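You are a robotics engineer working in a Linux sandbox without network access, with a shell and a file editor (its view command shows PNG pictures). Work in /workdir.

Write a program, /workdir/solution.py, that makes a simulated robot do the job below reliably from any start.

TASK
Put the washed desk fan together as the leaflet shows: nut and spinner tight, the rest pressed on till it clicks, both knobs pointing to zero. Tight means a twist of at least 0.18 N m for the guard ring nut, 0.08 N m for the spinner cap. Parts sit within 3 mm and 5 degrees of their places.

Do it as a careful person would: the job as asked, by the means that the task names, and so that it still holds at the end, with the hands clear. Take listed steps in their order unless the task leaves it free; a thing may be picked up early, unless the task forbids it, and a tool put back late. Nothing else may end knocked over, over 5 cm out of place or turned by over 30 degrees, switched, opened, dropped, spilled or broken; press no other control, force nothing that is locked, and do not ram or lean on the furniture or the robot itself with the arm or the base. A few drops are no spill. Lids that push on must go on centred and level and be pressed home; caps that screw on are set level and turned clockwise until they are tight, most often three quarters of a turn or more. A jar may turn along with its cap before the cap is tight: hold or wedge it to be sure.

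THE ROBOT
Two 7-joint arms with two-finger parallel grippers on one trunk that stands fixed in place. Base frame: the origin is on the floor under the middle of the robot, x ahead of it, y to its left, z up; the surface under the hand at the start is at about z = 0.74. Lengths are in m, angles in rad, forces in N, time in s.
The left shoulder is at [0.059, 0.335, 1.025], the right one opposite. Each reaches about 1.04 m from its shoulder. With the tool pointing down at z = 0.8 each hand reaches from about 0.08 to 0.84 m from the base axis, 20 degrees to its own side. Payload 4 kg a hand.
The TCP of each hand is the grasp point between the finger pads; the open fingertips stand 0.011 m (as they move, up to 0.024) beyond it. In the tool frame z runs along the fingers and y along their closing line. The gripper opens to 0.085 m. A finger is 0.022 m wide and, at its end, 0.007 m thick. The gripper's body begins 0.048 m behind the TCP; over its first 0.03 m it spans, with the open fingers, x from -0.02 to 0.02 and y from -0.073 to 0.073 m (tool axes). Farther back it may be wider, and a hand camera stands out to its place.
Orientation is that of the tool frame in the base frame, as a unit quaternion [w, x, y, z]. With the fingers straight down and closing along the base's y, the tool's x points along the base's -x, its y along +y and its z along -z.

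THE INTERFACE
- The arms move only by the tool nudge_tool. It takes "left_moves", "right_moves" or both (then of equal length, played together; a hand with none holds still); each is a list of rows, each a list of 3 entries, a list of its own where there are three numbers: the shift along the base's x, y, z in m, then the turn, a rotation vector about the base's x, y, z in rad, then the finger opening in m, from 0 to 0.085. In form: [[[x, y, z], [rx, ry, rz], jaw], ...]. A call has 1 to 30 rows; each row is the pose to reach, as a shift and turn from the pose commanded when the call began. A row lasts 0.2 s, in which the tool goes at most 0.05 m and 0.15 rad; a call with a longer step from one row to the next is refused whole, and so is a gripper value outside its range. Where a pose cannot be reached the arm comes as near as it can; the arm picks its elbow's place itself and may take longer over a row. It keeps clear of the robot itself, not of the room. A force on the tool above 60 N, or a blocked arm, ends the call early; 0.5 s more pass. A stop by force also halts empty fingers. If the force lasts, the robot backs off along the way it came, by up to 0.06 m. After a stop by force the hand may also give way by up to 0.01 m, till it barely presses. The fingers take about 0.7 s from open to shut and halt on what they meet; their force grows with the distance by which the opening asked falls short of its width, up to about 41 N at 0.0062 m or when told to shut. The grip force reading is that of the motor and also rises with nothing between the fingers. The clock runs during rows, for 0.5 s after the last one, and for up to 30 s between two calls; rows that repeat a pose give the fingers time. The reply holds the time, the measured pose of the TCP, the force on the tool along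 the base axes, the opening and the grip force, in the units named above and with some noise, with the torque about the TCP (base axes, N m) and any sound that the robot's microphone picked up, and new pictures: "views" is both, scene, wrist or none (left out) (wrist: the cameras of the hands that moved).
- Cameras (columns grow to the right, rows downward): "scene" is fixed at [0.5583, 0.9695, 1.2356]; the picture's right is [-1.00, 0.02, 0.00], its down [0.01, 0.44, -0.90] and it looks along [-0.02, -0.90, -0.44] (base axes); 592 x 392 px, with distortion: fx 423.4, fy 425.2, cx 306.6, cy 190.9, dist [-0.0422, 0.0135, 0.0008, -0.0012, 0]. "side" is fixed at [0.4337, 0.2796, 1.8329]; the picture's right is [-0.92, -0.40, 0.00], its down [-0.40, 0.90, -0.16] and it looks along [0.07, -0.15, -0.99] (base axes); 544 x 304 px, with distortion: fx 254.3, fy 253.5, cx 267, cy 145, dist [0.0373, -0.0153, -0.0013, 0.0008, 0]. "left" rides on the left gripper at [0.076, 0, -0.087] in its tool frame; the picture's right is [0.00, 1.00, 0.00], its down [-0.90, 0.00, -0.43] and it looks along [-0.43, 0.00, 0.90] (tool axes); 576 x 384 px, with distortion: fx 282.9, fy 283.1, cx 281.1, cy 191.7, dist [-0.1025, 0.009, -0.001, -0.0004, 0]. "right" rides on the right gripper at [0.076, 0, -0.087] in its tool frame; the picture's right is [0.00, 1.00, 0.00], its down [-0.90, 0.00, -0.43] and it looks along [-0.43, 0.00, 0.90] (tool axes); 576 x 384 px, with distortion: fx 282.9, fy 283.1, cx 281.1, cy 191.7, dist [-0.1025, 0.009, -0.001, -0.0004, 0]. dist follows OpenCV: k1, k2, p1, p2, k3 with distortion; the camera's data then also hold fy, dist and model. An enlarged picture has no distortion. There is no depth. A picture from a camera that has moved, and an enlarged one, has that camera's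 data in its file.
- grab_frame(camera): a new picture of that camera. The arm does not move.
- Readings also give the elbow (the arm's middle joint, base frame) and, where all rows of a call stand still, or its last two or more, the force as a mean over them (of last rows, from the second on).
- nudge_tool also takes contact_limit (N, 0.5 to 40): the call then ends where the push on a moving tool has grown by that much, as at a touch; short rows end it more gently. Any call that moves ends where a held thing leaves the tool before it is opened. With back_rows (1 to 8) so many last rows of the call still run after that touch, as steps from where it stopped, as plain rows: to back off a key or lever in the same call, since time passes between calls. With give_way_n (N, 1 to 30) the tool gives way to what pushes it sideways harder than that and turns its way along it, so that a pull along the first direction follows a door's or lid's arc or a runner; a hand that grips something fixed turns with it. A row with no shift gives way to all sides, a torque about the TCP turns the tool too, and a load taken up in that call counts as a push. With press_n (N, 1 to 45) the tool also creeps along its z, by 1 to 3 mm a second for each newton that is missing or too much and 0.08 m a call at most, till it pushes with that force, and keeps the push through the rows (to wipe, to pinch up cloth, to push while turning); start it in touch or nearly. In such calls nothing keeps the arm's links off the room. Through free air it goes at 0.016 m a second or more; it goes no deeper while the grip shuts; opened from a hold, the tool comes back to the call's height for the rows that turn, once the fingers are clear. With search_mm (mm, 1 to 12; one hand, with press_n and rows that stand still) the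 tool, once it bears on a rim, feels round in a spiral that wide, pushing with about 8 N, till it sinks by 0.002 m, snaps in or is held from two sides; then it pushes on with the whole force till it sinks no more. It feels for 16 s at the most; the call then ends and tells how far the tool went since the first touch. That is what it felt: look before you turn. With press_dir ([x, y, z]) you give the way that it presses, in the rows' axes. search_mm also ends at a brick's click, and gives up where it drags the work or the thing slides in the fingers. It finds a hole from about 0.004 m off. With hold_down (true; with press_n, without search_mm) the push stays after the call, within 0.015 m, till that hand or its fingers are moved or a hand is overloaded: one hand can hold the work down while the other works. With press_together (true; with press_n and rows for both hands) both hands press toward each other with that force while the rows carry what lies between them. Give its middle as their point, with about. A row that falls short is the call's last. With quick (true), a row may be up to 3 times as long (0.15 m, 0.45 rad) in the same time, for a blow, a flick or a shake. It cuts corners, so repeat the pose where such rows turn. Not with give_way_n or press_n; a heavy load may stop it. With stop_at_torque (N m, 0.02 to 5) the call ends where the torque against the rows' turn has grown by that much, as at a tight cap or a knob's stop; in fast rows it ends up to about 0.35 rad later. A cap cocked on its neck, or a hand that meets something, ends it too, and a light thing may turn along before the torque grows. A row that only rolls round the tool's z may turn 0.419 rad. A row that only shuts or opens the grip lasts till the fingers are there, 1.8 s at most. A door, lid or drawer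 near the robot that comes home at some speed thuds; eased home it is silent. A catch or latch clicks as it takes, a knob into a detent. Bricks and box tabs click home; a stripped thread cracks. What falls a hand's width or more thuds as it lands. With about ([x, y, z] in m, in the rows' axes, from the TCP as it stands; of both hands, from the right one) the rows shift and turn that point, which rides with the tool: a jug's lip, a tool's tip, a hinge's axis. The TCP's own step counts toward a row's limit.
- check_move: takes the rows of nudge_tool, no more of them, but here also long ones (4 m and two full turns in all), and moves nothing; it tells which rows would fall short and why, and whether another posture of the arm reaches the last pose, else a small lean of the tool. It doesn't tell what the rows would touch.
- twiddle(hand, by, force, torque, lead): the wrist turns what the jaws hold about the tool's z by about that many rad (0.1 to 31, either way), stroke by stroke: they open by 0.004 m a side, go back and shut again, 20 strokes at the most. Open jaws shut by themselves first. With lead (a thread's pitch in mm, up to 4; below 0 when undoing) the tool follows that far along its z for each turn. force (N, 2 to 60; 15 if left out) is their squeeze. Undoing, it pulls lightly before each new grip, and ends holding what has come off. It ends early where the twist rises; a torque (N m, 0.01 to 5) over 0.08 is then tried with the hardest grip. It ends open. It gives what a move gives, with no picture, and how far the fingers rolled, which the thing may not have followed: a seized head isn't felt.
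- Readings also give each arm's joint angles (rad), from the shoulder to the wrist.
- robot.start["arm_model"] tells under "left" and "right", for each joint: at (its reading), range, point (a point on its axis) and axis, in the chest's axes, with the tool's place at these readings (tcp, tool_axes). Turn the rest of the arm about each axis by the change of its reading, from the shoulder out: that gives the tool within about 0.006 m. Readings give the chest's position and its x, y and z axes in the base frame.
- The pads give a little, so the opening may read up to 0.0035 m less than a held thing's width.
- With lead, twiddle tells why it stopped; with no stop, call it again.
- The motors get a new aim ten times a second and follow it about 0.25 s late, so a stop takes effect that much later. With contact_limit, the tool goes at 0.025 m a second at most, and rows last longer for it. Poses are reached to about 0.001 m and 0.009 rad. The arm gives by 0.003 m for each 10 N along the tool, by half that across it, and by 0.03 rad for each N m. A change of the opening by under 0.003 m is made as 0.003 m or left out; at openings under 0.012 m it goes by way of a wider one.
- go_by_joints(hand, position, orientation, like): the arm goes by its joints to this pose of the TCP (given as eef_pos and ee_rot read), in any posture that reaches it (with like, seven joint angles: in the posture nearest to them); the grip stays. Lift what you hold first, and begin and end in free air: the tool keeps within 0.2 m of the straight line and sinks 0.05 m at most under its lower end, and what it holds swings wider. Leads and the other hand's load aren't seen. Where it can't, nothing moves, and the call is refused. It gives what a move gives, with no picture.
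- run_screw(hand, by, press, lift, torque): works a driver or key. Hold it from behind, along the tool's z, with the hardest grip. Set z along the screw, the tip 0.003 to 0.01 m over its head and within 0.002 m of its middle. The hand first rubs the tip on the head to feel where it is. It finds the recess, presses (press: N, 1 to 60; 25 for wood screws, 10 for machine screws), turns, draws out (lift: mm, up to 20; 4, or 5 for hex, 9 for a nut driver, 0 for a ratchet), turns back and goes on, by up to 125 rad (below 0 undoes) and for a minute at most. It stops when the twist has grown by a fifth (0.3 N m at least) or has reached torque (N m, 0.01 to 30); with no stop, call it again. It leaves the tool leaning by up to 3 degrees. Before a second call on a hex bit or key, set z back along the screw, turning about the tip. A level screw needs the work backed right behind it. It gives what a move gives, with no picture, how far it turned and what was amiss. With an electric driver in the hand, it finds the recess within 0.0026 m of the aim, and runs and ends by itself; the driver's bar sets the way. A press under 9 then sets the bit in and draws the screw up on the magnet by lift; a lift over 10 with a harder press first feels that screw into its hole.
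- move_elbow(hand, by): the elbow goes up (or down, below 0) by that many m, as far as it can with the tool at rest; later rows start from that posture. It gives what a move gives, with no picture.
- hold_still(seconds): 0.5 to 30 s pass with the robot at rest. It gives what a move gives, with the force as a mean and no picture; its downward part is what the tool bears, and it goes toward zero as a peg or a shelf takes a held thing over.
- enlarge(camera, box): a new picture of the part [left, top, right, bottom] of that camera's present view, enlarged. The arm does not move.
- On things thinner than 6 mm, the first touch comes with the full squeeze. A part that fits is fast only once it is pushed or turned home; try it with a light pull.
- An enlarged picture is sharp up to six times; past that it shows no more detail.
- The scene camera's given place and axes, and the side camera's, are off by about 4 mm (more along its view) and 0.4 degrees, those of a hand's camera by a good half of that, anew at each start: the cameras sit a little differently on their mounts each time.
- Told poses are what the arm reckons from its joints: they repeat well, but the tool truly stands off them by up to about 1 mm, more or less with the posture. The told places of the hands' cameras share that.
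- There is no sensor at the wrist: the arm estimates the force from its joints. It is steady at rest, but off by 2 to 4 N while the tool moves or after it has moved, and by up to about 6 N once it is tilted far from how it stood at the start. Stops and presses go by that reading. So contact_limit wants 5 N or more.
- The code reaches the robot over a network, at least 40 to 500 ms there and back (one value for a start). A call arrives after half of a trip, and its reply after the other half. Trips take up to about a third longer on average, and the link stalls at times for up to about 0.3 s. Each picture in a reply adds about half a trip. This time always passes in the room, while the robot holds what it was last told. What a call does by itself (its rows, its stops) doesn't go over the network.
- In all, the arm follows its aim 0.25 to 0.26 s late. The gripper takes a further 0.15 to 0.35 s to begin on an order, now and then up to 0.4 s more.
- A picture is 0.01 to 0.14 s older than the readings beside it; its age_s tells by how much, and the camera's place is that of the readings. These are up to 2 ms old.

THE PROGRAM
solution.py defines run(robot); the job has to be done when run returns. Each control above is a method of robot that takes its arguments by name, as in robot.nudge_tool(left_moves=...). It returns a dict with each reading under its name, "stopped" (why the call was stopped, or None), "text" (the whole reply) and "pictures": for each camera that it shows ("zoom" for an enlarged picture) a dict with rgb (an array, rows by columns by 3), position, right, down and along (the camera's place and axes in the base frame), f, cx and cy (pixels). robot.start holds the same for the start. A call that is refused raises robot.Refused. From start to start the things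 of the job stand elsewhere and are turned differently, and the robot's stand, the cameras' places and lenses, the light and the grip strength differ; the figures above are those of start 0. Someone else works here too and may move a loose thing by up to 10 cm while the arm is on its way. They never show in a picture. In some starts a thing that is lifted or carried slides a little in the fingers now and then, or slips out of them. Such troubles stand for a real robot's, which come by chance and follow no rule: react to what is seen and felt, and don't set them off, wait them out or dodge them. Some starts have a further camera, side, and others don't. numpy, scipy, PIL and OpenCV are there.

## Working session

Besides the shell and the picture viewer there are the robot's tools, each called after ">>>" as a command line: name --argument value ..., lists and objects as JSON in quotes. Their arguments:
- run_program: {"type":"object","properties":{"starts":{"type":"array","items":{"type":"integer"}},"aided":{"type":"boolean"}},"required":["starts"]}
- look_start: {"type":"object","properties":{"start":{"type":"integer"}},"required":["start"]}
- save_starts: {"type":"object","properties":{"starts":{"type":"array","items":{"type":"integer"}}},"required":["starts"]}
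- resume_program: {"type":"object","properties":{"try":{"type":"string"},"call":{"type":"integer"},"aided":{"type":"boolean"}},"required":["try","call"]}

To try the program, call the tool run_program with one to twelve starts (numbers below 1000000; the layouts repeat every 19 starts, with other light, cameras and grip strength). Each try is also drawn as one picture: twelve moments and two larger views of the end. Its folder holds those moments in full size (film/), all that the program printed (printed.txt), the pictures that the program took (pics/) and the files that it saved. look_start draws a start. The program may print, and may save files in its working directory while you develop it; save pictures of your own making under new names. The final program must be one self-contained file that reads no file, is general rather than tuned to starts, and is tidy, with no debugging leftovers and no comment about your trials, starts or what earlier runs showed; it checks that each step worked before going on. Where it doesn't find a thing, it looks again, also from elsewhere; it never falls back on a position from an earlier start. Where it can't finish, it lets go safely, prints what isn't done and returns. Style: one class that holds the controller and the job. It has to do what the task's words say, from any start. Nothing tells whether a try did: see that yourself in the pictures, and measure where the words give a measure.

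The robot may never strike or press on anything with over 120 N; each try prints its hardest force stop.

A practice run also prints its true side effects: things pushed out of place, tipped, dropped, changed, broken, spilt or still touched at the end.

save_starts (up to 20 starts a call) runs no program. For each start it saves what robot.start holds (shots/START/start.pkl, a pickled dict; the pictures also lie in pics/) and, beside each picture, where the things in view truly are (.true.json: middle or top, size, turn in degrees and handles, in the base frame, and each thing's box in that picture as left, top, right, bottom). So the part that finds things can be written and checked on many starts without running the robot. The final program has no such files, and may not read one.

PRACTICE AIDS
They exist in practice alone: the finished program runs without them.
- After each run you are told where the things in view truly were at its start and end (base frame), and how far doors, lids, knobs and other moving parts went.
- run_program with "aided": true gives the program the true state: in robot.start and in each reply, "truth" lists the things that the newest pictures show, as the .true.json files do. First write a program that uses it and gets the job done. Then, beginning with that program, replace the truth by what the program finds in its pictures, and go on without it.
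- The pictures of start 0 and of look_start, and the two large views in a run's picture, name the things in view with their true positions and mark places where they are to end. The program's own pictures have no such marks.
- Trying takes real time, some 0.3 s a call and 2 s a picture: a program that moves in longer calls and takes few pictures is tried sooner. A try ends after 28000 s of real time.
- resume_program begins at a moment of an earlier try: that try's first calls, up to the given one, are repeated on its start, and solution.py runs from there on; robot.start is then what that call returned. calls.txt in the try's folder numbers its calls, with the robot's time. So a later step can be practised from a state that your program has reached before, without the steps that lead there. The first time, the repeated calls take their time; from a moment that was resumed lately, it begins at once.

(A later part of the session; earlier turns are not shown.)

View /tmp/m.png

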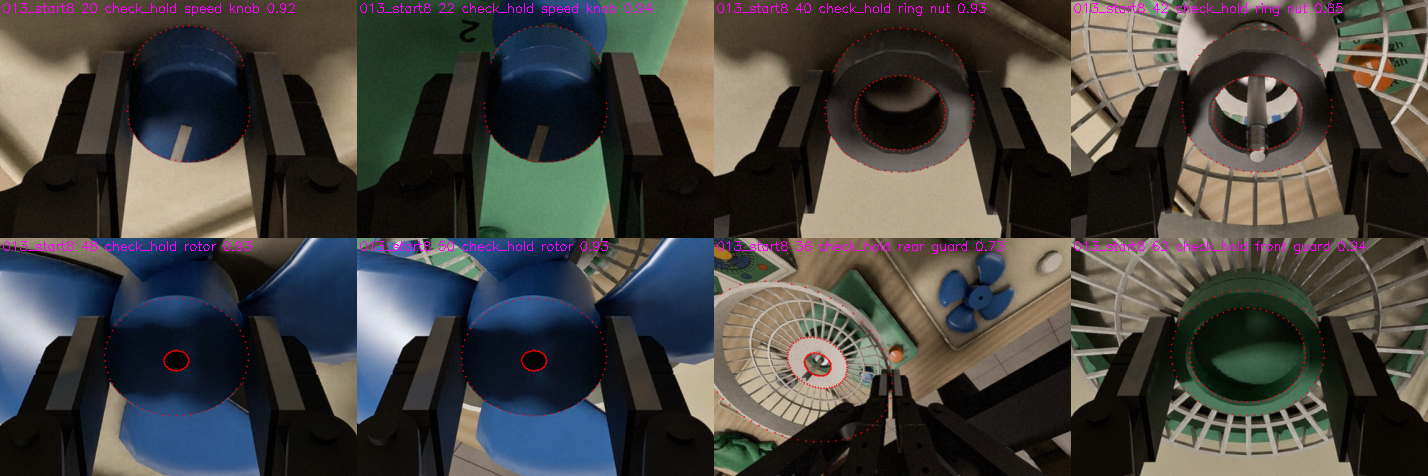

